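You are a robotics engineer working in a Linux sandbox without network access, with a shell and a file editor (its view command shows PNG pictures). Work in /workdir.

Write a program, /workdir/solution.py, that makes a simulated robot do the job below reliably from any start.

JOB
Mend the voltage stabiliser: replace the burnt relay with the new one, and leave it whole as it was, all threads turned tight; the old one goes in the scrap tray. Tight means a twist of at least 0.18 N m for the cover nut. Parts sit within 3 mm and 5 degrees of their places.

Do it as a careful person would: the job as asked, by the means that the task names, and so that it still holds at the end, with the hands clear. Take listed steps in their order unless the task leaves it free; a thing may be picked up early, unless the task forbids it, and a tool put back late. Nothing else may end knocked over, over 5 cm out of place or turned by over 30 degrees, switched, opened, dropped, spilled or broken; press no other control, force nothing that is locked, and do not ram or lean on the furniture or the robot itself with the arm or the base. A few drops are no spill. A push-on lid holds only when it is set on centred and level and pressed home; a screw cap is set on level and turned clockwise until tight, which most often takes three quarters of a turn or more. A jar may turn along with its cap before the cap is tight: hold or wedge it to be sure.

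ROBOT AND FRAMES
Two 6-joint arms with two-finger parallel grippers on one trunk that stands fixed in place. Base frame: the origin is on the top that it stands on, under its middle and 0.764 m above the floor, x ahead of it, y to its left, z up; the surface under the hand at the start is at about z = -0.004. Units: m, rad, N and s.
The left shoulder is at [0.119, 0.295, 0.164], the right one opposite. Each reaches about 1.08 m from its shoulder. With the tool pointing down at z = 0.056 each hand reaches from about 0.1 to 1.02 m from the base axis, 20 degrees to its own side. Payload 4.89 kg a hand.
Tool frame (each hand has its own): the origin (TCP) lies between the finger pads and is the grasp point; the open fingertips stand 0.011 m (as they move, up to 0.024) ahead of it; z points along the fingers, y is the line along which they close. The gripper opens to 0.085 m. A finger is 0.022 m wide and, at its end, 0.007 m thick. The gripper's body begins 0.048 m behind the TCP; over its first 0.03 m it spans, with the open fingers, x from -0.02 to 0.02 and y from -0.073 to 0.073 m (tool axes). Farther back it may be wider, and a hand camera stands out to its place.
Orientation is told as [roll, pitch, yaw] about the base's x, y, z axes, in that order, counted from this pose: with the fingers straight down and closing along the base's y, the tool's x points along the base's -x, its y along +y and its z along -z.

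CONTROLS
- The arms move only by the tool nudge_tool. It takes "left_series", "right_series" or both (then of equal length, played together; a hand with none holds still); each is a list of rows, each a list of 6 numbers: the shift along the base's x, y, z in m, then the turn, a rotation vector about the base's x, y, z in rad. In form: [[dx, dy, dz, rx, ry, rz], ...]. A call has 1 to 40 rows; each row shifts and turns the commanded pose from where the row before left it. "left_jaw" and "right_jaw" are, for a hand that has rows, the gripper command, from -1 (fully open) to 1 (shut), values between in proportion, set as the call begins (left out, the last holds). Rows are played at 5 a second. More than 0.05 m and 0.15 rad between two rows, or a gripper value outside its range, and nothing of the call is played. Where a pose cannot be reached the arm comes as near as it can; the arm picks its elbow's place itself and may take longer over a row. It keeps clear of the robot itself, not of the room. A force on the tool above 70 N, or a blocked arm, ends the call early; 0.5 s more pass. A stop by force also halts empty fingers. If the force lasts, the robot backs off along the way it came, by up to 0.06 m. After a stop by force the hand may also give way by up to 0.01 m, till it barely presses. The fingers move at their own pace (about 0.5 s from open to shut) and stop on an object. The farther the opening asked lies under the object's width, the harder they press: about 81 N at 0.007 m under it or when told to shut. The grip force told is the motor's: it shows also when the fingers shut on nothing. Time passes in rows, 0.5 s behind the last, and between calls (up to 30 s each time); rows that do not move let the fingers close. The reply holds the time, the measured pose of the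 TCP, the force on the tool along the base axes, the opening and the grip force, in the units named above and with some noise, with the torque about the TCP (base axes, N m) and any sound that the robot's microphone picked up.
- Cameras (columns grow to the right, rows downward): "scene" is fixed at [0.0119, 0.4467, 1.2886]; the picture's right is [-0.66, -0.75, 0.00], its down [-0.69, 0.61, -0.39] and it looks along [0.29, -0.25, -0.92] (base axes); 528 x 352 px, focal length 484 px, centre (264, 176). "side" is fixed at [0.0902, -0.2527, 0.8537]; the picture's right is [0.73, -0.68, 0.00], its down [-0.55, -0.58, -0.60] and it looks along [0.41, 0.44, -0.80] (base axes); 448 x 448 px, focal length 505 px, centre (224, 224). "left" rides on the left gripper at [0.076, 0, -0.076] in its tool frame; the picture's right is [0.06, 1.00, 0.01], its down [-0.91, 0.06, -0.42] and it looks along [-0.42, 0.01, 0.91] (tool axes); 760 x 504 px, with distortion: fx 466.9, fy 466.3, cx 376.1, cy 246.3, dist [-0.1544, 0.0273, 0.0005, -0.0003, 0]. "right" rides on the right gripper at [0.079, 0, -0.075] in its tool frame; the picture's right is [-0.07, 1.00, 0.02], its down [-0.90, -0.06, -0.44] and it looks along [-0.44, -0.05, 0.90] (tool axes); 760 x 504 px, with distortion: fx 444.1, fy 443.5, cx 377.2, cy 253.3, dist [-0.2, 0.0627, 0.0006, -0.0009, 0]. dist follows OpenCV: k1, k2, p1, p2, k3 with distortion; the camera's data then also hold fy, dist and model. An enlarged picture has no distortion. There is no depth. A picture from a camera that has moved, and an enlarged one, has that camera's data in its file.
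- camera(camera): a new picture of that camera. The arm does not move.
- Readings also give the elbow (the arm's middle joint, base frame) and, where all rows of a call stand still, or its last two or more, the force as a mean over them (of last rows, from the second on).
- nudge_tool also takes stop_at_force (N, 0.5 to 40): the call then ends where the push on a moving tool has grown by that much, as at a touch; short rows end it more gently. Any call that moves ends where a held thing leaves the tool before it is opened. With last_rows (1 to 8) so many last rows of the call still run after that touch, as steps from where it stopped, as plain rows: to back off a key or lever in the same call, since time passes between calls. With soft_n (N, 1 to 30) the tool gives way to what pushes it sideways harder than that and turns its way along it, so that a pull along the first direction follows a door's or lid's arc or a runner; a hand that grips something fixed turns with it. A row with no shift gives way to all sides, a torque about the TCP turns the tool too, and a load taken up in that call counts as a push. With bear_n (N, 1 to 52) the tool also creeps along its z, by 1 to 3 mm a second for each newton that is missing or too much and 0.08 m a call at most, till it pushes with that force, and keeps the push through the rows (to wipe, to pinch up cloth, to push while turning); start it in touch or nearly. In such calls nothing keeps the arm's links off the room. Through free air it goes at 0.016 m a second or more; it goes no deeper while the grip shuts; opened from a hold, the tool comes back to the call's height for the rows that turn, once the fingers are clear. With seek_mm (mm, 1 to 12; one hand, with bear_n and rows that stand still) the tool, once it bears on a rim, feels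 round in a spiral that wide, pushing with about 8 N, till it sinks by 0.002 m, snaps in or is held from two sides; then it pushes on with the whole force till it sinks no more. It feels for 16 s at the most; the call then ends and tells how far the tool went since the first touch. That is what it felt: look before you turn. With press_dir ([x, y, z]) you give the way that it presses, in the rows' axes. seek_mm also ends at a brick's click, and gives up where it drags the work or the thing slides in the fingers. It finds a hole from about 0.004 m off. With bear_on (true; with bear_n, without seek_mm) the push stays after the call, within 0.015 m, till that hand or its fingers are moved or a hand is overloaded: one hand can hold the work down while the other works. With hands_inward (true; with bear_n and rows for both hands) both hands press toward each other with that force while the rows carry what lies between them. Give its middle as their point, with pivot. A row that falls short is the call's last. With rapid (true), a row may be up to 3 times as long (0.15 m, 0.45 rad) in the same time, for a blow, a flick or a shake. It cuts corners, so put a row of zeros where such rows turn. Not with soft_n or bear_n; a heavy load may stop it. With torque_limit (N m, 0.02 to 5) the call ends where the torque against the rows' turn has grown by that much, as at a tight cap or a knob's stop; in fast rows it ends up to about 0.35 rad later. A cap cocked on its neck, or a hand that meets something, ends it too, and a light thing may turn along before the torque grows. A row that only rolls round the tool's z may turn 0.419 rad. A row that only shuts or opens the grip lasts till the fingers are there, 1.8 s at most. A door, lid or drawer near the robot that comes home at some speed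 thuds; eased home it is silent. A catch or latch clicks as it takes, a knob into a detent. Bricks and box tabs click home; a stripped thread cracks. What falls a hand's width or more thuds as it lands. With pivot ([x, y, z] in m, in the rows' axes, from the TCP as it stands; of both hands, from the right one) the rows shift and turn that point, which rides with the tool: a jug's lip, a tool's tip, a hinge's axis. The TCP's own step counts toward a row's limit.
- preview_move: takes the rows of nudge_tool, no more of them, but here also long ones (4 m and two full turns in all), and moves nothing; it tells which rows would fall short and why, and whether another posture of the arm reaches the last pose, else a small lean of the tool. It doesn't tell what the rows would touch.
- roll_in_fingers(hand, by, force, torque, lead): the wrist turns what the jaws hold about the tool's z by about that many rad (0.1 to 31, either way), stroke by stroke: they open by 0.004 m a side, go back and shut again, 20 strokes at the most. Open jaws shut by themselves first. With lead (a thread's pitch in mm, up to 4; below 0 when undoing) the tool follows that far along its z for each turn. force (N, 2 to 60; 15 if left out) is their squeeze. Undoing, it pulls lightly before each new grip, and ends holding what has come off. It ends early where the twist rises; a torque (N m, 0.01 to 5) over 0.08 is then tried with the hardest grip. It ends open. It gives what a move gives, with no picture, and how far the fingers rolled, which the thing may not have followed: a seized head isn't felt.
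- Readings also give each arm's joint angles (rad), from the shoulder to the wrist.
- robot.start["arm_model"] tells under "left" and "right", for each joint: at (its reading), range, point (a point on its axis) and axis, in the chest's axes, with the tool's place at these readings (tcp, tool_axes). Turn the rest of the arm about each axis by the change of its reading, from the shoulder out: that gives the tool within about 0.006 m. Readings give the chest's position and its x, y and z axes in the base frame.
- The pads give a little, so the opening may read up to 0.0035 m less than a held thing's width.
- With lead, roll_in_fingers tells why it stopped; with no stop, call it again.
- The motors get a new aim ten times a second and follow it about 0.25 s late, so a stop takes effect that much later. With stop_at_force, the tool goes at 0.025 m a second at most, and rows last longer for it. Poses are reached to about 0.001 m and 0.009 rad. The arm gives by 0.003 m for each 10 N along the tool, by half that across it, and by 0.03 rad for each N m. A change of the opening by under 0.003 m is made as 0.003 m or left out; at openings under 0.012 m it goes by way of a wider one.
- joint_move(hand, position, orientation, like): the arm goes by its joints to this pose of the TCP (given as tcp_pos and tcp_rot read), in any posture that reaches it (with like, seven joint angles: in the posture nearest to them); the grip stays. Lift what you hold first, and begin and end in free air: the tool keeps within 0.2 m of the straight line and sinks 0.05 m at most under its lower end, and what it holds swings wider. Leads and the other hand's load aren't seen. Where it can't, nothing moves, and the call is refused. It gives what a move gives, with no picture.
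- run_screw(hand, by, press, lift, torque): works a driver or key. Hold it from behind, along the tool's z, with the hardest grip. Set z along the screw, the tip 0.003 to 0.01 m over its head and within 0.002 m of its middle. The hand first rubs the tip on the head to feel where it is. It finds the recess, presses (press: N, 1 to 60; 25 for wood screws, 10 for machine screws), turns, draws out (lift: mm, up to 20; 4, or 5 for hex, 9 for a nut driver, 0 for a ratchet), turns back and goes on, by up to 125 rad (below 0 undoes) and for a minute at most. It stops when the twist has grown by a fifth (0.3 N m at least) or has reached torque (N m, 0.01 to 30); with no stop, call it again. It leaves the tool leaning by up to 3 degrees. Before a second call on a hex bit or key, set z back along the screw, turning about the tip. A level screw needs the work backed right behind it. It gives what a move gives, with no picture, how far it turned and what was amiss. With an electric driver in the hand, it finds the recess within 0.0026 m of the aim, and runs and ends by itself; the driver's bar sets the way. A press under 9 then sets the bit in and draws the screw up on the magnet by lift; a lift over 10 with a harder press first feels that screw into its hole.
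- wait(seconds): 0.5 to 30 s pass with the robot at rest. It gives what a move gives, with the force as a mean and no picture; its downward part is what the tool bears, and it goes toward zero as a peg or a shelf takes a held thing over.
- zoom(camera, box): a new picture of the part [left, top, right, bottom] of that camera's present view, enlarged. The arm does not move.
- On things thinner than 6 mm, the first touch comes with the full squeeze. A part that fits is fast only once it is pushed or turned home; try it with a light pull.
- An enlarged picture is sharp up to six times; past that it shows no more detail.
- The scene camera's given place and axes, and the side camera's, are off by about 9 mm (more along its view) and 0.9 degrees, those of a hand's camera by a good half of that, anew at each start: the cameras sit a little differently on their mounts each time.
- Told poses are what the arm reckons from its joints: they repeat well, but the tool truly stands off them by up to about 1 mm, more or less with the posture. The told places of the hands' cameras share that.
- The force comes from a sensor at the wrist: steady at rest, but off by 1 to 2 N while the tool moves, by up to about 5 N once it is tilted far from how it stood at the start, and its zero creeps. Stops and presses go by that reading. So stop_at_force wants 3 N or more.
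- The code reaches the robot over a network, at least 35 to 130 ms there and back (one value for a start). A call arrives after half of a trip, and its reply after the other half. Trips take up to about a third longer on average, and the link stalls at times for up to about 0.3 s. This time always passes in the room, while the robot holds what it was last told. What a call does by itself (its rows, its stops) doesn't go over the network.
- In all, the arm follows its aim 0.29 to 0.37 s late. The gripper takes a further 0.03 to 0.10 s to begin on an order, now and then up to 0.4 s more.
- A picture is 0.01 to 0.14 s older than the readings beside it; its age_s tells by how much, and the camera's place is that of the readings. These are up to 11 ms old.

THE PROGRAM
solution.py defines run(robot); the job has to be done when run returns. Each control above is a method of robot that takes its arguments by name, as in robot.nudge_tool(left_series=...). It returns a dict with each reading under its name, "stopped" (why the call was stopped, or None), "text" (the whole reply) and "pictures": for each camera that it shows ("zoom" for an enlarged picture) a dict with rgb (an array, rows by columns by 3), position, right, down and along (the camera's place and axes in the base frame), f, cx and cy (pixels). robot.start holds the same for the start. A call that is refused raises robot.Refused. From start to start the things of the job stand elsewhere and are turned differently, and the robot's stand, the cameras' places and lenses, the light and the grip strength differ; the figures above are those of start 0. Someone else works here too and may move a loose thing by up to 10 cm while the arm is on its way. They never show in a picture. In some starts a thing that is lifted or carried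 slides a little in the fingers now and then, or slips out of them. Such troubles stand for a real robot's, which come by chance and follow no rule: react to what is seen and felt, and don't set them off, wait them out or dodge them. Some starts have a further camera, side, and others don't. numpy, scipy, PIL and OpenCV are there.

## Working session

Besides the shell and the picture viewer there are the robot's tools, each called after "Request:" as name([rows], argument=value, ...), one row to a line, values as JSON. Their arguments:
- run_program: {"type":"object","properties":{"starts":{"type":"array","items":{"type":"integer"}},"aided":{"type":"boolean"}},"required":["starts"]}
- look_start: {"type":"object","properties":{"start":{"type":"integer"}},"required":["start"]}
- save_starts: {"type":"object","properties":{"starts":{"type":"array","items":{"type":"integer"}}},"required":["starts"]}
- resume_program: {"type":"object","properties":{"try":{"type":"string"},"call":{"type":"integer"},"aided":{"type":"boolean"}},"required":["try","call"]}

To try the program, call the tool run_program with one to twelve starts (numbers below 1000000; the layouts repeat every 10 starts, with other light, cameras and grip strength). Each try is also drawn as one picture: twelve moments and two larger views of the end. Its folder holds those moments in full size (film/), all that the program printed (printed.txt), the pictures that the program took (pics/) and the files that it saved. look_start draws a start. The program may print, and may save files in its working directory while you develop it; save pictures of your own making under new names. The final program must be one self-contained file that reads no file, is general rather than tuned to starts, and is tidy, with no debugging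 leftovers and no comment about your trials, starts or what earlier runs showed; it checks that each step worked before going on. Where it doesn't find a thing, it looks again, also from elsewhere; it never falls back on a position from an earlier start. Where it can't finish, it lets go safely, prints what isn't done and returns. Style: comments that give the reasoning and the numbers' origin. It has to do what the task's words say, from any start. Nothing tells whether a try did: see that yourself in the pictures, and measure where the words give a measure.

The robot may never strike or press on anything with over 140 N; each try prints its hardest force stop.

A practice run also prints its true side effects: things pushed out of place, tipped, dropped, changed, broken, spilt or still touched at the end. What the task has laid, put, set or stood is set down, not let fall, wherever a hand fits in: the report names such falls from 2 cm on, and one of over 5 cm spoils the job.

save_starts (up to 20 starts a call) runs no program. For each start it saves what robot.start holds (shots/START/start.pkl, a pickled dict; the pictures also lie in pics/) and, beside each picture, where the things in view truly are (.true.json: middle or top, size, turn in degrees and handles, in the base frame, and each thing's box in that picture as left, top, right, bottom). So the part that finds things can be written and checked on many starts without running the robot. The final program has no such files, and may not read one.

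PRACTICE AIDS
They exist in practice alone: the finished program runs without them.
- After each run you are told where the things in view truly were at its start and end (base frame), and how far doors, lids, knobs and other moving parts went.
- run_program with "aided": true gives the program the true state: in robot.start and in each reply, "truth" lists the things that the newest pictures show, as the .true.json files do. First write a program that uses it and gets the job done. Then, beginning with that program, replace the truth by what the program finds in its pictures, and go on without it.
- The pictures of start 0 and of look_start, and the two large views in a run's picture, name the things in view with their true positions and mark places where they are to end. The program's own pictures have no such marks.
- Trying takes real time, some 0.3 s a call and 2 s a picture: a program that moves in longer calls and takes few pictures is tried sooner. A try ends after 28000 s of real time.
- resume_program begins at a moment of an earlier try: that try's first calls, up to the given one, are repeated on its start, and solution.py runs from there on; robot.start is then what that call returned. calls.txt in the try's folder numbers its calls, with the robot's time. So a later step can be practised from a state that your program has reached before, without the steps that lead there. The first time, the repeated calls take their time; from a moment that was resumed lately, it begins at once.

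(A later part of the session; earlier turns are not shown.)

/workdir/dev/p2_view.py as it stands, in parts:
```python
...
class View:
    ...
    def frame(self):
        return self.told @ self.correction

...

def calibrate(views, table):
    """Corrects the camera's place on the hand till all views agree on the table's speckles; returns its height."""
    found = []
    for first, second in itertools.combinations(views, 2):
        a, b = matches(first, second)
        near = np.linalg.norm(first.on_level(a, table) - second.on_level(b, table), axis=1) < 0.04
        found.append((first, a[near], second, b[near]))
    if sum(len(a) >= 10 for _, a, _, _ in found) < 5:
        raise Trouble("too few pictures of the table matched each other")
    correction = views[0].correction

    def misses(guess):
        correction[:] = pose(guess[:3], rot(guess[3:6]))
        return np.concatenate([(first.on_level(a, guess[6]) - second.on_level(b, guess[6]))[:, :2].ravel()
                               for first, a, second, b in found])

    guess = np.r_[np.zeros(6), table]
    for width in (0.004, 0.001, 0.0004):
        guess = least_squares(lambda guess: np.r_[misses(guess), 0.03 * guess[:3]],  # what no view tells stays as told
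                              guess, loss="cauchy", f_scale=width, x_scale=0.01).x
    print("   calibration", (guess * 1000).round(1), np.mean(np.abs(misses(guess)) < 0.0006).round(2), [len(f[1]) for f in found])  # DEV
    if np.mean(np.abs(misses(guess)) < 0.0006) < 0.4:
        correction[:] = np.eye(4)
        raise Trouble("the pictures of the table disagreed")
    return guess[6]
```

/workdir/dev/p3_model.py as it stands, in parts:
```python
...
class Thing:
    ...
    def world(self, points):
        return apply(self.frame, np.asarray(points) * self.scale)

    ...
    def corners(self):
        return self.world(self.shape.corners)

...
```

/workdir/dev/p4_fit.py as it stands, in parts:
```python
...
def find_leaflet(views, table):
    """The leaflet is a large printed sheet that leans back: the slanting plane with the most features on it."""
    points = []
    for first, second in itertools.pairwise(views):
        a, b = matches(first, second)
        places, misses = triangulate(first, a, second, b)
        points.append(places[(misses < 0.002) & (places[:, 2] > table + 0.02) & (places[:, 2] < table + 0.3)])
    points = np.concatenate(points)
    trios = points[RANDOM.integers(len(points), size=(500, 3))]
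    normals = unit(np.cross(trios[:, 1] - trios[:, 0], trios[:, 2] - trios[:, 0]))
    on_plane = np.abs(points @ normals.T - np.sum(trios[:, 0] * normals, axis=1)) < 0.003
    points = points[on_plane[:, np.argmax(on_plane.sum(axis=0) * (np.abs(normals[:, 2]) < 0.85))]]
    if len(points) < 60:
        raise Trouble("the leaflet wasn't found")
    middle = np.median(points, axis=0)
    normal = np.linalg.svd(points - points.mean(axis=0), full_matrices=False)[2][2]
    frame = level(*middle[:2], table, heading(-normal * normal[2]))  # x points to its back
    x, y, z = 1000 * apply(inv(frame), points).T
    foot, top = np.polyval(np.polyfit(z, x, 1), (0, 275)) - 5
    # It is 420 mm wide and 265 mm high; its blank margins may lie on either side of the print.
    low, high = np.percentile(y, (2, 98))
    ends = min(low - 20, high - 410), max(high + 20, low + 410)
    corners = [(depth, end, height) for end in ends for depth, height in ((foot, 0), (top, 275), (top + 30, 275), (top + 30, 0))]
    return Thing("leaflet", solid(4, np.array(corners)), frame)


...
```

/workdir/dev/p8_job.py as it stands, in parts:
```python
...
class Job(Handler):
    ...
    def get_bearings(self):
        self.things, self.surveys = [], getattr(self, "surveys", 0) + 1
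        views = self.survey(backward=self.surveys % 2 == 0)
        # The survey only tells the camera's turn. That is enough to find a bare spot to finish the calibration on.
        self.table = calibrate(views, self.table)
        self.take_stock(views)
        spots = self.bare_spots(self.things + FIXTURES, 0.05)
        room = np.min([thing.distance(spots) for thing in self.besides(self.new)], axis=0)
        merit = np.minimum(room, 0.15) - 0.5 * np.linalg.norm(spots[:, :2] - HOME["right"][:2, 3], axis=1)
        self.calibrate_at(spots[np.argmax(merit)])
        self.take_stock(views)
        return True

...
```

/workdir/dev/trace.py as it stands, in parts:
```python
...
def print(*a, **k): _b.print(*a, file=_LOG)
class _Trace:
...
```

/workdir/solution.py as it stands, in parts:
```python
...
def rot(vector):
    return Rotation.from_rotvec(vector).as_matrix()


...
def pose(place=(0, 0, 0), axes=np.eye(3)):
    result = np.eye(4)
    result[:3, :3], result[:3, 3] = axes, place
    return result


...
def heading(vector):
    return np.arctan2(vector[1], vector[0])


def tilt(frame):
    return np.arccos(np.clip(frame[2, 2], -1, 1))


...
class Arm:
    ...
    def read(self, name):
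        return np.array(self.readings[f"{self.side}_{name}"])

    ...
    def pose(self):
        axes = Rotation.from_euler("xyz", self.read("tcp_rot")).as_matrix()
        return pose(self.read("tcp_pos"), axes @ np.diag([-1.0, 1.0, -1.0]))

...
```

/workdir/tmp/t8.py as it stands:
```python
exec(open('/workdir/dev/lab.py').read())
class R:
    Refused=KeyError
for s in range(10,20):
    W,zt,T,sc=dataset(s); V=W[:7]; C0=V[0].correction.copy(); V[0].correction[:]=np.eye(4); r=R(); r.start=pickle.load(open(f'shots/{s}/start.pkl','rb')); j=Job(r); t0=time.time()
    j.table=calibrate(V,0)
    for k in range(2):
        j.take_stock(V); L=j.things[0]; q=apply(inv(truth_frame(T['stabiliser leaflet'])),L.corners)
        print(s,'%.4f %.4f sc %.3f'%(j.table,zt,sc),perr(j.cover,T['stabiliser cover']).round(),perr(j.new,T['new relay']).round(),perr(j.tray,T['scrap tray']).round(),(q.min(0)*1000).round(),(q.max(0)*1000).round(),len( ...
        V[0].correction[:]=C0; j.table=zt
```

```bash
cd /workdir && python - <<'E'
p='/workdir/dev/p4_fit.py'; s=open(p).read()
s=s.replace("(np.abs(normals[:, 2]) < 0.85))]]","(np.abs(np.abs(normals[:, 2]) - 0.5) < 0.35))]]")
open(p,'w').write(s)
p='/workdir/dev/p2_view.py'; s=open(p).read()
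s=s.replace("def calibrate(views, table):","def calibrate(views, table, shift_too=True):")
s=s.replace("pose(guess[:3], rot(guess[3:6]))","pose(guess[:3] * shift_too, rot(guess[3:6]))")
s=s.replace('''lambda guess: np.r_[misses(guess), 0.03 * guess[:3]],  # what no view tells stays as told
                              guess,''','misses, guess,')
open(p,'w').write(s)
p='/workdir/dev/p8_job.py'; s=open(p).read()
s=s.replace("calibrate(views, self.table)","calibrate(views, self.table, shift_too=False)")
open(p,'w').write(s)
E
sed -i 's/calibrate(V,0)/calibrate(V,0,False)/' tmp/t8.py; python tmp/t8.py 2>&1 | cut -c1-150 | grep -v "^   "
cat > dev/devtail.py <<'E'

_T = [None]
def check(t):
    """error against the truth, in mm and degrees"""
    r = _T[0]
    names = {'box':'stabiliser cover','cover':'stabiliser cover','chassis':'stabiliser chassis','nut':'cover nut','tray':'scrap tray'}
    tr = r.truth.get(names.get(t.name, t.name))
    lo, hi = t.shape.corners.min(0), t.shape.corners.max(0)
    if t.shape is CHASSIS: lo[2] = 0
    c = t.world((lo+hi)/2); me = '@%s tilt %.0f' % ((c*1000).round().astype(int), np.degrees(tilt(t.frame)))
    if not tr: return me
    yaw = heading(t.frame[:,0]) if tilt(t.frame) < 1 else heading(-t.frame[:,2])
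    return me + ' ERR %s yaw %.1f truetilt %s' % (((c-tr['centre'])*1000).round(1), (np.degrees(yaw)-tr['yaw']+90) % 180-90, tr['tilt'])
_run = run
def run(robot):
    import pickle, traceback, time
    np.set_printoptions(suppress=True, linewidth=200)
    _T[0] = robot = _Trace(robot)
    try: _run(robot)
    except Exception: print(traceback.format_exc()); raise
    finally:
        pickle.dump(robot.log, open('log.pkl','wb')); print('cpu', time.process_time())
        L = [l.strip()[:110] for l in open('trace.txt') if l.startswith(('Beginning','Not done','The stab','FORCED'))]; _b.print(' | '.join(L[:4]+L[4:][-2:]))
E
cat > dev/build.py <<'E'
import sys,glob,re
mode=sys.argv[1] if len(sys.argv)>1 else 'dev'
s=''.join(open(f).read() for f in sorted(glob.glob('/workdir/dev/p[0-9]_*.py')))
if mode=='final': s=''.join(l for l in s.splitlines(True) if not l.rstrip().endswith('# DEV'))
else:
    s+=open('/workdir/dev/trace.py').read()+'\n'
    for extra in sys.argv[2:]: s+=open(extra).read()+'\n'
    s+=open('/workdir/dev/devtail.py').read()
compile(s,'solution.py','exec'); open('/workdir/solution.py','w').write(s); print(len(s.splitlines()),'lines')
E
python dev/build.py
```

```text
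10 -0.0109 -0.0043 sc 1.003 [-1.  2. -7.] [-1.  2. -7.] [-1.  4. -4.] [-219. -106.   -7.] [216.  82. 268.] 206 5.8s
10 -0.0043 -0.0043 sc 1.003 [ 1. -0. -1.] [ 1.  1. -0.] [1. 2. 2.] [-217. -104.   -0.] [217.  84. 275.] 215 9.9s
11 -0.0001 -0.0096 sc 0.997 [ 2. -3.  9.] [ 2. -3.  9.] [ 1. -0. 11.] [-214. -104.    9.] [283.  91. 284.] 125 6.1s
11 -0.0096 -0.0096 sc 0.997 [ 0. -1. -0.] [ 0. -0. -0.] [-0.  2.  2.] [-216. -106.   -1.] [282.  89. 274.] 143 13.6s
12 0.0005 -0.0041 sc 1.037 [9. 0. 4.] [ 8. -1.  4.] [9. 3. 6.] [-223.  -98.    5.] [214.  94. 280.] 72 6.3s
12 -0.0041 -0.0041 sc 1.037 [ 0. -0. -1.] [ 0. -1. -0.] [-1.  1.  1.] [-221. -105.   -0.] [216.  86. 275.] 67 11.1s
13 -0.0056 -0.0036 sc 0.980 [ 4.  3. -2.] [ 4.  3. -2.] [ 2.  5. -1.] [-222. -101.   -2.] [270.  89. 273.] 108 5.9s
13 -0.0036 -0.0036 sc 0.980 [-0. -1. -0.] [-0. -0. -1.] [-3.  2.  1.] [-219. -105.    0.] [275.  84. 275.] 96 10.2s
14 -0.0135 -0.0029 sc 1.031 [ -3.  -4. -11.] [ -2.  -4. -11.] [ -7.  -0. -10.] [-215. -109.  -11.] [224.  81. 264.] 109 6.0s
14 -0.0029 -0.0029 sc 1.031 [ 0. -2. -1.] [ 1. -1. -0.] [-3.  2.  1.] [-217. -105.    0.] [224.  86. 275.] 110 11.4s
15 -0.0057 -0.0091 sc 0.980 [4. 4. 3.] [3. 4. 3.] [2. 7. 6.] [-219. -101.    3.] [223.  91. 278.] 80 6.1s
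15 -0.0091 -0.0091 sc 0.980 [-1. -2. -0.] [-1. -2.  0.] [-3. -0.  2.] [-216. -107.   -0.] [225.  85. 275.] 73 11.4s
16 -0.0042 -0.0058 sc 0.975 [-0. -7.  1.] [-0. -7.  2.] [ 0. -4.  3.] [-247. -104.    2.] [222.  87. 277.] 122 5.7s
16 -0.0058 -0.0058 sc 0.975 [-1. -1. -1.] [-1. -3.  0.] [-2.  1.  2.] [-239. -107.    0.] [214.  85. 275.] 259 10.4s
17 0.0042 0.0001 sc 0.969 [-3.  4.  4.] [-3.  5.  4.] [-4.  8.  6.] [-224. -107.    4.] [208.  82. 279.] 144 7.7s
17 0.0001 0.0001 sc 0.969 [ 1. -1. -0.] [ 1. -1. -0.] [-0.  3.  2.] [-218. -103.    0.] [213.  85. 275.] 161 12.3s
18 -0.0032 -0.0014 sc 0.986 [ 1. -5. -2.] [ 2. -5. -2.] [ 1. -3. -1.] [-215. -103.   -2.] [221.  86. 273.] 66 5.9s
18 -0.0014 -0.0014 sc 0.986 [ 0.  1. -1.] [ 0.  1. -0.] [1. 4. 1.] [-219. -104.   -0.] [215.  86. 275.] 75 10.5s
19 -0.0142 -0.0090 sc 1.025 [-1.  2. -6.] [-1.  2. -5.] [-2.  4. -4.] [-219. -105.   -5.] [273.  85. 270.] 224 8.2s
19 -0.0090 -0.0090 sc 1.025 [ 0. -1. -1.] [ 1. -1. -0.] [0. 0. 1.] [-218. -101.   -0.] [275.  85. 275.] 214 12.6s
1568 lines
```

Request:
run_program(starts=[0,5,6], aided=true)

```text
start 0: the program ran to its end; ended at 127 s after 65 calls; force stops 0; side effects: none; picture: runs/017_start0/film.png
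truly, at the start (base frame, m): stabiliser chassis middle [0.413, 0.147, 0.042], turned -110.0 degrees; stabiliser cover middle [0.412, 0.147, 0.052], turned -110.0 degrees; new relay middle [0.314, -0.081, 0.009], turned -75.0 degrees; cover nut middle [0.451, 0.133, 0.084], turned -110.0 degrees; scrap top [0.364, 0.345, 0.0], turned -91.0 degrees; stabiliser leaflet middle [0.688, 0.032, 0.128], turned -90.0 degrees; scrap tray middle [0.364, 0.345, 0.01], turned -91.0 degrees; white lamp wire middle [0.777, 0.795, 0.206]
truly, at the end (base frame, m): stabiliser chassis middle [0.413, 0.147, 0.042], turned -110.0 degrees; stabiliser cover middle [0.412, 0.147, 0.052], turned -110.0 degrees; new relay middle [0.315, -0.081, 0.009], turned -74.0 degrees; cover nut middle [0.451, 0.133, 0.084], turned -110.0 degrees; scrap top [0.364, 0.345, 0.0], turned -91.0 degrees; stabiliser leaflet middle [0.688, 0.032, 0.128], turned -90.0 degrees; old tape strip middle [0.228, -0.44, -0.001]; scrap tray middle [0.364, 0.345, 0.01], turned -91.0 degrees
Beginning afresh: the right hand has no room to get there. | Beginning afresh: the right hand has no room to get there. | Beginning afresh: the right hand has no room to get there. | Beginning afresh: the right hand has no room to get there. | Beginning afresh: the right hand has no room to get there. | Not done: stand the new relay up; take the nut off; take the cover off; put the burnt relay in the scrap tray;

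start 5: the program ran to its end; ended at 113 s after 65 calls; force stops 0; side effects: none; picture: runs/017_start5/film.png
truly, at the start (base frame, m): stabiliser chassis middle [0.307, 0.16, 0.036], turned -71.0 degrees; stabiliser cover middle [0.307, 0.16, 0.046], turned -71.0 degrees; new relay middle [0.278, -0.096, 0.004], turned -49.0 degrees; cover nut middle [0.345, 0.172, 0.078], turned -154.0 degrees; scrap top [0.213, 0.376, -0.005], turned -70.0 degrees; stabiliser leaflet middle [0.521, 0.196, 0.123], turned -68.0 degrees; scrap tray middle [0.213, 0.376, 0.005], turned -70.0 degrees; white lamp wire middle [0.572, 0.853, 0.201]
truly, at the end (base frame, m): stabiliser chassis middle [0.307, 0.16, 0.036], turned -71.0 degrees; stabiliser cover middle [0.307, 0.16, 0.046], turned -71.0 degrees; new relay middle [0.278, -0.096, 0.004], turned -49.0 degrees; cover nut middle [0.345, 0.172, 0.078], turned -154.0 degrees; scrap top [0.213, 0.376, -0.005], turned -70.0 degrees; stabiliser leaflet middle [0.521, 0.196, 0.123], turned -68.0 degrees; white lamp wire middle [0.572, 0.853, 0.201]; old tape strip middle [0.185, -0.46, -0.006]
Beginning afresh: the right hand has no room to get there. | Beginning afresh: the right hand has no room to get there. | Beginning afresh: the right hand has no room to get there. | Beginning afresh: the right hand has no room to get there. | Beginning afresh: the right hand has no room to get there. | Not done: stand the new relay up; take the nut off; take the cover off; put the burnt relay in the scrap tray;

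start 6: the program ran to its end; ended at 132 s after 67 calls; force stops 0; side effects: none; picture: runs/017_start6/film.png
truly, at the start (base frame, m): stabiliser chassis middle [0.313, 0.0, 0.039], turned -64.0 degrees; stabiliser cover middle [0.313, 0.0, 0.049], turned -64.0 degrees; new relay middle [0.187, -0.133, 0.007], turned -95.0 degrees; cover nut middle [0.348, 0.018, 0.08], turned -64.0 degrees; scrap top [0.326, 0.288, -0.002], turned -101.0 degrees; stabiliser leaflet middle [0.531, -0.105, 0.127], turned -106.0 degrees; white lamp wire middle [0.843, 0.596, 0.205]; scrap tray middle [0.326, 0.288, 0.009], turned -101.0 degrees
truly, at the end (base frame, m): stabiliser chassis middle [0.313, 0.0, 0.039], turned -64.0 degrees; stabiliser cover middle [0.313, 0.0, 0.049], turned -64.0 degrees; new relay middle [0.187, -0.134, 0.007], turned -95.0 degrees; cover nut middle [0.348, 0.018, 0.08], turned -64.0 degrees; scrap top [0.326, 0.288, -0.002], turned -101.0 degrees; stabiliser leaflet middle [0.531, -0.105, 0.127], turned -106.0 degrees; scrap tray middle [0.326, 0.288, 0.009], turned -101.0 degrees
Beginning afresh: the right hand has no room to get there. | Beginning afresh: the right hand has no room to get there. | Beginning afresh: the right hand has no room to get there. | Beginning afresh: the right hand has no room to get there. | Beginning afresh: the right hand has no room to get there. | Not done: stand the new relay up; take the nut off; take the cover off; put the burnt relay in the scrap tray;
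```

```bash
cd /workdir && grep -v "preview every" runs/017_start0/trace.txt | tail -32 | cut -c1-190; grep -h preview runs/017*/trace.txt | cut -d' ' -f3- | sort | uniq -c; ls runs/017_start0
```

```text
#42 t55 nudge r [0.3701, -0.2264, 0.1082] [0.002, 0.098, -1.415] F [-0.6, -0.1, 0.2] T [0.01, -0.08, 0.03] w 0.0853 0.0  
   calibration [-2.7  7.2  3.8  6.4  7.5  5.3 -4.2] 0.93 [171, 216, 202, 104, 228, 236, 152, 55, 108, 266, 350, 332, 201, 307, 294]
   box 0.76 1.0048532114236772 @[413 146  52] tilt 0 ERR [ 0.5 -0.9 -0.5] yaw -0.3 truetilt 0
   tray 0.62 @[366 345  11] tilt 0 ERR [1.8 0.4 0.8] yaw 1.2 truetilt 0
== done: find the things 55.2
#45 t65 nudge r [0.328, -0.081, 0.0958] [-0.002, -0.098, -0.714] F [0.2, -0.7, 0.2] T [0.1, 0.02, 0.03] w 0.0853 0.1  
#48 t70 nudge r [0.3069, -0.065, 0.0947] [0.005, -0.103, 1.189] F [0.0, -0.2, 0.2] T [0.03, -0.02, 0.03] w 0.0853 0.0  
#51 t75 nudge r [0.304, -0.0827, 0.0946] [-0.003, -0.103, 3.087] F [-0.2, -0.1, 0.5] T [0.02, 0.0, 0.02] w 0.0853 0.1  
   refit new relay 0.63 142 @[314 -81   9] tilt 90 ERR [0.4 0.2 0.2] yaw 0.6 truetilt 90
#54 t78 nudge r [0.304, -0.0827, 0.0946] [-0.003, -0.103, 3.086] F [-0.3, -0.1, 0.4] T [0.01, -0.02, 0.0] w 0.0853 0.0  
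#55 t79 nudge r [0.304, -0.0827, 0.0946] [-0.003, -0.103, 3.086] F [-0.2, -0.1, 0.4] T [0.01, 0.0, 0.02] w 0.0511 0.0 {'right_jaw': -0.194} 
#56 t83 nudge r [0.3104, -0.0669, 0.0809] [-0.003, 0.611, 1.841] F [0.6, -0.8, 0.1] T [0.13, 0.06, -0.08] w 0.0511 0.1  
   glance new relay 0.81 59 @[315 -81   9] tilt 90 ERR [0.5 0.4 0.2] yaw 0.5 truetilt 90
#58 t87 nudge r [0.3104, -0.0668, 0.0212] [-0.002, 0.611, 1.841] F [0.5, -0.5, 0.3] T [0.11, 0.05, -0.07] w 0.0511 0.0 {'stop_at_force': 6} 
#59 t89 nudge r [0.3104, -0.0667, 0.0214] [-0.002, 0.611, 1.841] F [0.0, -0.1, 0.9] T [0.08, 0.06, -0.06] w 0.0328 81.2 {'right_jaw': 1.0} 
#60 t90 nudge r [0.3105, -0.0667, 0.0509] [-0.002, 0.611, 1.841] F [0.6, -0.5, -0.7] T [0.09, 0.05, -0.09] w 0.0328 80.8  
Beginning afresh: the right hand has no room to get there.
Beginning afresh: the right hand has no room to get there.
Beginning afresh: the right hand has no room to get there.
Beginning afresh: the right hand has no room to get there.
Beginning afresh: the right hand has no room to get there.
Beginning afresh: the right hand has no room to get there.
Beginning afresh: the right hand has no room to get there.
Beginning afresh: the right hand has no room to get there.
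Beginning afresh: the right hand has no room to get there.
#61 t113 nudge l [0.4498, 0.5796, 0.3601] [0.0, 0.002, 0.0] F [0.2, -0.1, 0.3] T [0.02, 0.01, 0.01] w 0.0853 0.1 {'left_jaw': -1.0} 
#62 t118 nudge l [0.4503, 0.5802, 0.4603] [0.0, 0.002, 0.0] F [-0.2, 0.1, -0.1] T [-0.01, -0.04, 0.01] w 0.0853 0.1 {'stop_at_force': 15} 
#63 t120 nudge r [0.3106, -0.0668, 0.0213] [-0.001, 0.613, 1.843] F [0.7, -0.6, 1.9] T [0.07, 0.07, -0.06] w 0.0328 80.6 {'stop_at_force': 4} stopped in row 9 (right hand): TOUCH
#64 t122 nudge r [0.3106, -0.0669, 0.0213] [-0.001, 0.613, 1.843] F [0.5, -0.6, 0.4] T [0.11, 0.05, -0.05] w 0.0511 0.1 {'right_jaw': -0.195} 
#65 t127 nudge r [0.3105, -0.0671, 0.1212] [-0.002, 0.611, 1.843] F [0.7, -0.6, -0.7] T [0.03, 0.04, -0.07] w 0.0511 0.1 {'stop_at_force': 15} 
Not done: stand the new relay up; take the nut off; take the cover off; put the burnt relay in the scrap tray; plug the new relay in; put the cover on; screw the nut tight.
cpu 38.518766597
     54 every row is in reach
      1 right hand would fall short: row 3, 4, 5, 6, 7, 8, 9, 10, 11, 12, 13, 14, 15 (row 3: the arm would meet the ro
calls.txt
film
film.png
log.pkl
pics
printed.txt
solution.py
trace.txt
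```

```bash
cd /workdir && wc -l dev/*.py && cat dev/p1_motion.py dev/p2_view.py
```

```text
    76 dev/aided1.py
   141 dev/aided2.py
   100 dev/aided3.py
    37 dev/aidhead.py
    37 dev/aidhead0.py
    69 dev/base.py
     9 dev/build.py
    23 dev/devtail.py
    33 dev/exp2.py
    40 dev/exp4.py
    14 dev/exp5.py
    17 dev/exp6.py
    18 dev/exp7.py
    72 dev/lab.py
    18 dev/layouts.py
    15 dev/mont.py
   240 dev/p1_motion.py
   106 dev/p2_view.py
   152 dev/p3_model.py
   253 dev/p4_fit.py
   142 dev/p5_room.py
   116 dev/p6_eyes.py
   120 dev/p7_hands.py
   383 dev/p8_job.py
    32 dev/trace.py
    16 dev/util.py
  2279 total
import contextlib
import functools
import itertools

import cv2
import numpy as np
from scipy import ndimage
from scipy.optimize import least_squares
from scipy.spatial import ConvexHull
from scipy.spatial.distance import cdist
from scipy.spatial.transform import Rotation

X, Y, Z = np.eye(3)
OPEN = 0.085


class Trouble(Exception):
    """A step did not work; it may work when it is begun afresh."""


# ---------------------------------------------------------------- geometry
# A pose is a 4 x 4 matrix, in the base frame unless its name says otherwise.

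def rot(vector):
    return Rotation.from_rotvec(vector).as_matrix()


def turn_between(a, b):
    """The rotation vector, in base axes, that turns pose a into pose b."""
    return Rotation.from_matrix(b[:3, :3] @ a[:3, :3].T).as_rotvec()


def pose(place=(0, 0, 0), axes=np.eye(3)):
    result = np.eye(4)
    result[:3, :3], result[:3, 3] = axes, place
    return result


def inv(frame):
    return pose(-frame[:3, :3].T @ frame[:3, 3], frame[:3, :3].T)


def apply(frame, points):
    return np.asarray(points, float) @ frame[:3, :3].T + frame[:3, 3]


def shifted(frame, shift):
    return pose(frame[:3, 3] + shift, frame[:3, :3])


def at_height(frame, z):
    return shifted(frame, (z - frame[2, 3]) * Z)


def level(x, y, z, yaw):
    return pose((x, y, z), rot(yaw * Z))


def heading(vector):
    return np.arctan2(vector[1], vector[0])


def tilt(frame):
    return np.arccos(np.clip(frame[2, 2], -1, 1))


def unit(vectors):
    return vectors / (np.linalg.norm(vectors, axis=-1, keepdims=True) + 1e-12)


def hand_pose(place, yaw, lean=0.0):
    """Fingers down, camera looking toward yaw; lean > 0 tips the hand to the camera's side."""
    return pose(place, rot(yaw * Z) @ rot(-lean * Y) @ np.diag([-1.0, 1.0, -1.0]))


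def tip_length(width):
    """How far the fingertips stand ahead of the TCP: their links swing on an arc."""
    return np.interp(width, [0.025, 0.033, 0.045, 0.06, 0.085], [0.024, 0.0235, 0.0218, 0.0189, 0.011])


# -------------------------------------------------------------------- arms

class Arm:
    """One arm: moves it through poses and keeps track of the pose last commanded.

    Rows shift the commanded pose, which the joints miss by up to 1 mm. Steering from single
    readings would add that miss a second time, so the command is tracked and only drawn toward
    the running mean of the readings.
    """

    def __init__(self, robot, side, readings):
        self.robot, self.side, self.readings = robot, side, readings
        model = robot.start["arm_model"][side]
        joints = np.array(model["point"]) + robot.start["chest position"]
        tcp = np.array(model["tcp"]) + robot.start["chest position"]
        across = np.array(model["axis"][1])
        self.base = joints[0]
        self.offsets = (joints[[1, 4, 5]] - self.base) @ across
        self.links = [np.linalg.norm(np.cross(joints[b] - joints[a], across)) for a, b in ((1, 3), (3, 4))]
        self.last_link = abs((tcp - joints[5]) @ model["axis"][5])
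        self.hand_length = abs((tcp - joints[5]) @ model["axis"][6])
        self.aim, self.samples = self.pose, 1
        self.load = self.grip = None  # the thing that it carries, and that thing's pose in tool axes

    def read(self, name):
        return np.array(self.readings[f"{self.side}_{name}"])

    @property
    def pose(self):
        axes = Rotation.from_euler("xyz", self.read("tcp_rot")).as_matrix()
        return pose(self.read("tcp_pos"), axes @ np.diag([-1.0, 1.0, -1.0]))

    @property
    def width(self):
        return float(self.read("gripper_width"))

    @property
    def holding(self):
        """The motor's force also shows on shut, empty fingers; nothing here is under 8 mm."""
        return self.read("finger_force") > 8 and self.width > 0.008

    def wrist(self, place, pointing):
        """Middle of the wrist, normal of the arm's plane and direction of the last link."""
        middle = place - self.hand_length * pointing
        reach = (middle - self.base)[:2]
        bearing = heading(reach) - np.arcsin(np.clip(self.offsets[2] / np.linalg.norm(reach), -1, 1))
        across = rot(bearing * Z) @ Y
        return middle, across, unit(np.cross(pointing, across))

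    def roll(self, frame):
        """The last joint's angle about the tool's z; its stops are at +-3.05 rad."""
        link = self.wrist(frame[:3, 3], frame[:3, 2])[2]
        return np.arctan2(link @ frame[:3, 1], -link @ frame[:3, 0])

    def rolled(self, place, pointing, roll):
        link = self.wrist(place, pointing)[2]
        return pose(place, np.column_stack([-link, np.cross(link, pointing), pointing]) @ rot(roll * Z))

    def between(self, start, end, step=0.04, turn=0.13):
        """Poses on the straight way. The last joint turns evenly, so it never meets its stop."""
        rolls = self.roll(start), self.roll(end)

        def poses(count):
            mixes = [(start * (1 - t) + end * t, rolls[0] * (1 - t) + rolls[1] * t)
                     for t in np.linspace(0, 1, count + 1)]
            return [self.rolled(mix[:3, 3], unit(mix[:3, 2]), roll) for mix, roll in mixes]

        fastest = 6 * max(np.linalg.norm(turn_between(a, b)) for a, b in itertools.pairwise(poses(6)))
        length = np.linalg.norm(end[:3, 3] - start[:3, 3])
        return poses(max(1, int(np.ceil(max(length / step, fastest / turn) - 1e-6))))[1:]

    def resync(self):
        self.aim, self.samples = self.pose, 1

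    def rows(self, poses):
        return [np.r_[b[:3, 3] - a[:3, 3], turn_between(a, b)].round(6).tolist()
                for a, b in itertools.pairwise([self.aim] + poses)]

    def play(self, poses, width=None, **options):
        """One call of nudge_tool through the given poses. Tells why it stopped early, if it did."""
        options[f"{self.side}_series"] = self.rows(poses)
        if width is not None:
            options[f"{self.side}_jaw"] = float(np.clip(1 - 2 * width / OPEN, -1, 1))
        try:
            self.readings.update(self.robot.nudge_tool(**options))
        except self.robot.Refused as refusal:
            raise Trouble(f"a move was refused: {refusal}") from refusal
        stopped = self.readings["stopped"]
        miss = self.pose[:3, 3] - poses[-1][:3, 3]
        free = np.linalg.norm(self.read("force")) < 3
        if stopped or "bear_n" in options or (free and np.linalg.norm(miss) > 0.004):
            self.resync()
        elif free:
            self.samples = min(self.samples + 1, 5)
            twist = turn_between(poses[-1], self.pose) / self.samples
            self.aim = pose(poses[-1][:3, 3] + miss / self.samples, rot(twist) @ poses[-1][:3, :3])
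        else:
            self.aim = poses[-1]
        if self.load:
            self.load.frame = self.pose @ self.grip
        if "left the tool" in (stopped or "") or (self.load and not self.holding):
            raise Trouble("it slipped out of the fingers")
        return stopped

    def way(self, targets, step, turn=0.13):
        return [frame for start, end in itertools.pairwise([self.aim, *targets])
                for frame in self.between(start, end, step, turn)]

    def go(self, *targets, step=0.035):
        """Moves without a guard; any stop is trouble. Still rows at the end steady the picture and the force."""
        poses = self.way(targets, step)
        for first in range(0, len(poses), 38):
            rows = poses[first:first + 38]
            if stopped := self.play(rows + rows[-1:] * 2):
                raise Trouble(stopped)

    def feel(self, target, force=4, step=0.002):
        """Moves gently toward the target, until it touches something; tells whether it did."""
        poses = self.way([target], step)
        return any(self.play(poses[first:first + 40], stop_at_force=force) for first in range(0, len(poses), 40))

    def lower(self, goal, early=0.005, late=0.008):
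        """Sinks to a touch that is due within these distances of the goal; tells how far above the goal it came."""
        if not self.feel(shifted(goal, early * Z), force=6, step=0.005) and not self.feel(shifted(goal, -late * Z)):
            raise Trouble("there was nothing where a touch was due")
        return self.pose[2, 3] - goal[2, 3]

    def press(self, goal, force):
        """Leans straight down on what lies at the goal, and stays so. The arm is the spring: it gives
        0.15 mm a newton in any direction and as much again along the tool."""
        self.go(self.aim)
        wanted = self.read("force")[2] + force
        if abs(self.lower(goal)) > 0.005:
            raise Trouble("the hand that was to hold the box came down on something else")
        give = 0.00015 * (Z + goal[2, 2] * goal[:3, 2])
        missing = force
        for _ in range(4):
            self.go(shifted(self.aim, -missing * give), step=0.002)
            missing = min(wanted - self.read("force")[2], 15)
            if missing < 3:
                return
        raise Trouble("the box gave way under the hand that was to hold it")

    def seek(self):
        """Lets what bears on a rim feel round for its opening."""
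        if not self.play([self.aim] * 3, bear_n=8, seek_mm=4):
            self.aim = shifted(self.pose, -0.0024 * Z)  # without a stop, the command stays 8 N deep
            self.go(self.pose)

    def set_width(self, width):
        """Three still rows cover the gripper's delay of up to 0.5 s."""
        if abs(width - self.width) > 0.002:
            self.play([self.aim] * 3, width)

    def reaches(self, targets):
        rows = self.rows(self.way(targets, 0.15, 0.5))
        try:
            return "every row is in reach" in self.robot.preview_move(**{f"{self.side}_series": rows})["text"]
        except self.robot.Refused:
            return False


# ---------------------------------------------------------------- pictures

class View:
    """A picture without lens distortion, with the place that it was taken from."""

    def __init__(self, picture, correction, fingers=()):
        self.told = pose(picture["position"], Rotation.from_matrix(
            np.column_stack([picture["right"], picture["down"], picture["along"]])).as_matrix())
        self.correction = correction  # shared by all views of a camera; calibration fills it in
        rgb = np.ascontiguousarray(picture["rgb"], np.uint8)
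        self.f, self.centre = float(picture["f"]), np.array([picture["cx"], picture["cy"]], float)
        self.valid = np.ones(rgb.shape[:2], np.uint8)
        if "dist" in picture:
            lens = np.array([[self.f, 0, self.centre[0]], [0, picture["fy"], self.centre[1]], [0, 0, 1]])
            self.centre += (50, 20)  # undoing a barrel distortion widens the picture
            ideal = np.array([[self.f, 0, self.centre[0]], [0, self.f, self.centre[1]], [0, 0, 1]])
            maps = cv2.initUndistortRectifyMap(lens, np.array(picture["dist"], float), None, ideal,
                                               (rgb.shape[1] + 100, rgb.shape[0] + 40), cv2.CV_32FC1)
            rgb = cv2.remap(rgb, *maps, cv2.INTER_CUBIC, borderMode=cv2.BORDER_REPLICATE)
            self.valid = cv2.remap(self.valid, *maps, cv2.INTER_NEAREST)
        self.rgb, self.layers = rgb, {}
        for corners in fingers:
            outline = cv2.convexHull(self.project(corners).astype(np.int32))
            cv2.fillConvexPoly(self.valid, outline, 0)
        self.valid = cv2.erode(self.valid, np.ones((7, 7), np.uint8), borderValue=0)

    @property
    def frame(self):
        return self.told @ self.correction

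    @property
    def place(self):
        return self.frame[:3, 3]

    def project(self, points):
        local = apply(inv(self.frame), points)
        return self.centre + self.f * local[..., :2] / np.maximum(local[..., 2:], 0.01)

    def rays(self, pixels):
        flat = (pixels - self.centre) / self.f
        return unit(np.column_stack([flat, np.ones(len(flat))]) @ self.frame[:3, :3].T)

    def on_level(self, pixels, z):
        rays = self.rays(pixels)
        return self.place + rays * (z - self.place[2]) / rays[:, 2:]

    def blurred(self, halvings):
        """The picture at 1 / 2 ** halvings of its size. The offset keeps the grain in black parts from counting."""
        if halvings not in self.layers:
            self.layers[halvings] = (cv2.pyrDown(self.blurred(halvings - 1)) if halvings else
                                     cv2.GaussianBlur(self.rgb.astype(np.float32) + 12, (0, 0), 0.6))
        return self.layers[halvings]

    def features(self):
        """SIFT points. Dividing by the local brightness brings out the table's speckle in shadows too."""
        grey = self.rgb.mean(axis=2, dtype=np.float32) + 10
        even = np.clip(128 + 250 * np.log(grey / cv2.GaussianBlur(grey, (0, 0), 12)), 0, 255)
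        points, codes = cv2.SIFT_create(2500, contrastThreshold=0.02).detectAndCompute(even.astype(np.uint8), self.valid)
        return np.array([point.pt for point in points]).reshape(-1, 2) - 0.25, codes


def matches(first, second):
    """Pixels in two views that show the same spots."""
    (pixels_a, codes_a), (pixels_b, codes_b) = first.features, second.features
    pairs = [(best.queryIdx, best.trainIdx) for best, rival in cv2.BFMatcher().knnMatch(codes_a, codes_b, k=2)
             if best.distance < 0.75 * rival.distance]
    a, b = np.array(pairs, int).reshape(-1, 2).T
    return pixels_a[a], pixels_b[b]


def triangulate(first, pixels_a, second, pixels_b):
    """Where pairs of rays come nearest to each other, and how near."""
    a, b, base = first.rays(pixels_a), second.rays(pixels_b), second.place - first.place
    cos = np.sum(a * b, axis=1)
    near_a = first.place + a * ((a @ base - cos * (b @ base)) / (1 - cos ** 2 + 1e-9))[:, None]
    near_b = second.place + b * ((cos * (a @ base) - b @ base) / (1 - cos ** 2 + 1e-9))[:, None]
    return (near_a + near_b) / 2, np.linalg.norm(near_a - near_b, axis=1)


def calibrate(views, table, shift_too=True):
    """Corrects the camera's place on the hand till all views agree on the table's speckles; returns its height."""
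    found = []
    for first, second in itertools.combinations(views, 2):
        a, b = matches(first, second)
        near = np.linalg.norm(first.on_level(a, table) - second.on_level(b, table), axis=1) < 0.04
        found.append((first, a[near], second, b[near]))
    if sum(len(a) >= 10 for _, a, _, _ in found) < 5:
        raise Trouble("too few pictures of the table matched each other")
    correction = views[0].correction

    def misses(guess):
        correction[:] = pose(guess[:3] * shift_too, rot(guess[3:6]))
        return np.concatenate([(first.on_level(a, guess[6]) - second.on_level(b, guess[6]))[:, :2].ravel()
                               for first, a, second, b in found])

    guess = np.r_[np.zeros(6), table]
    for width in (0.004, 0.001, 0.0004):
        guess = least_squares(misses, guess, loss="cauchy", f_scale=width, x_scale=0.01).x
    print("   calibration", (guess * 1000).round(1), np.mean(np.abs(misses(guess)) < 0.0006).round(2), [len(f[1]) for f in found])  # DEV
    if np.mean(np.abs(misses(guess)) < 0.0006) < 0.4:
        correction[:] = np.eye(4)
        raise Trouble("the pictures of the table disagreed")
    return guess[6]
```

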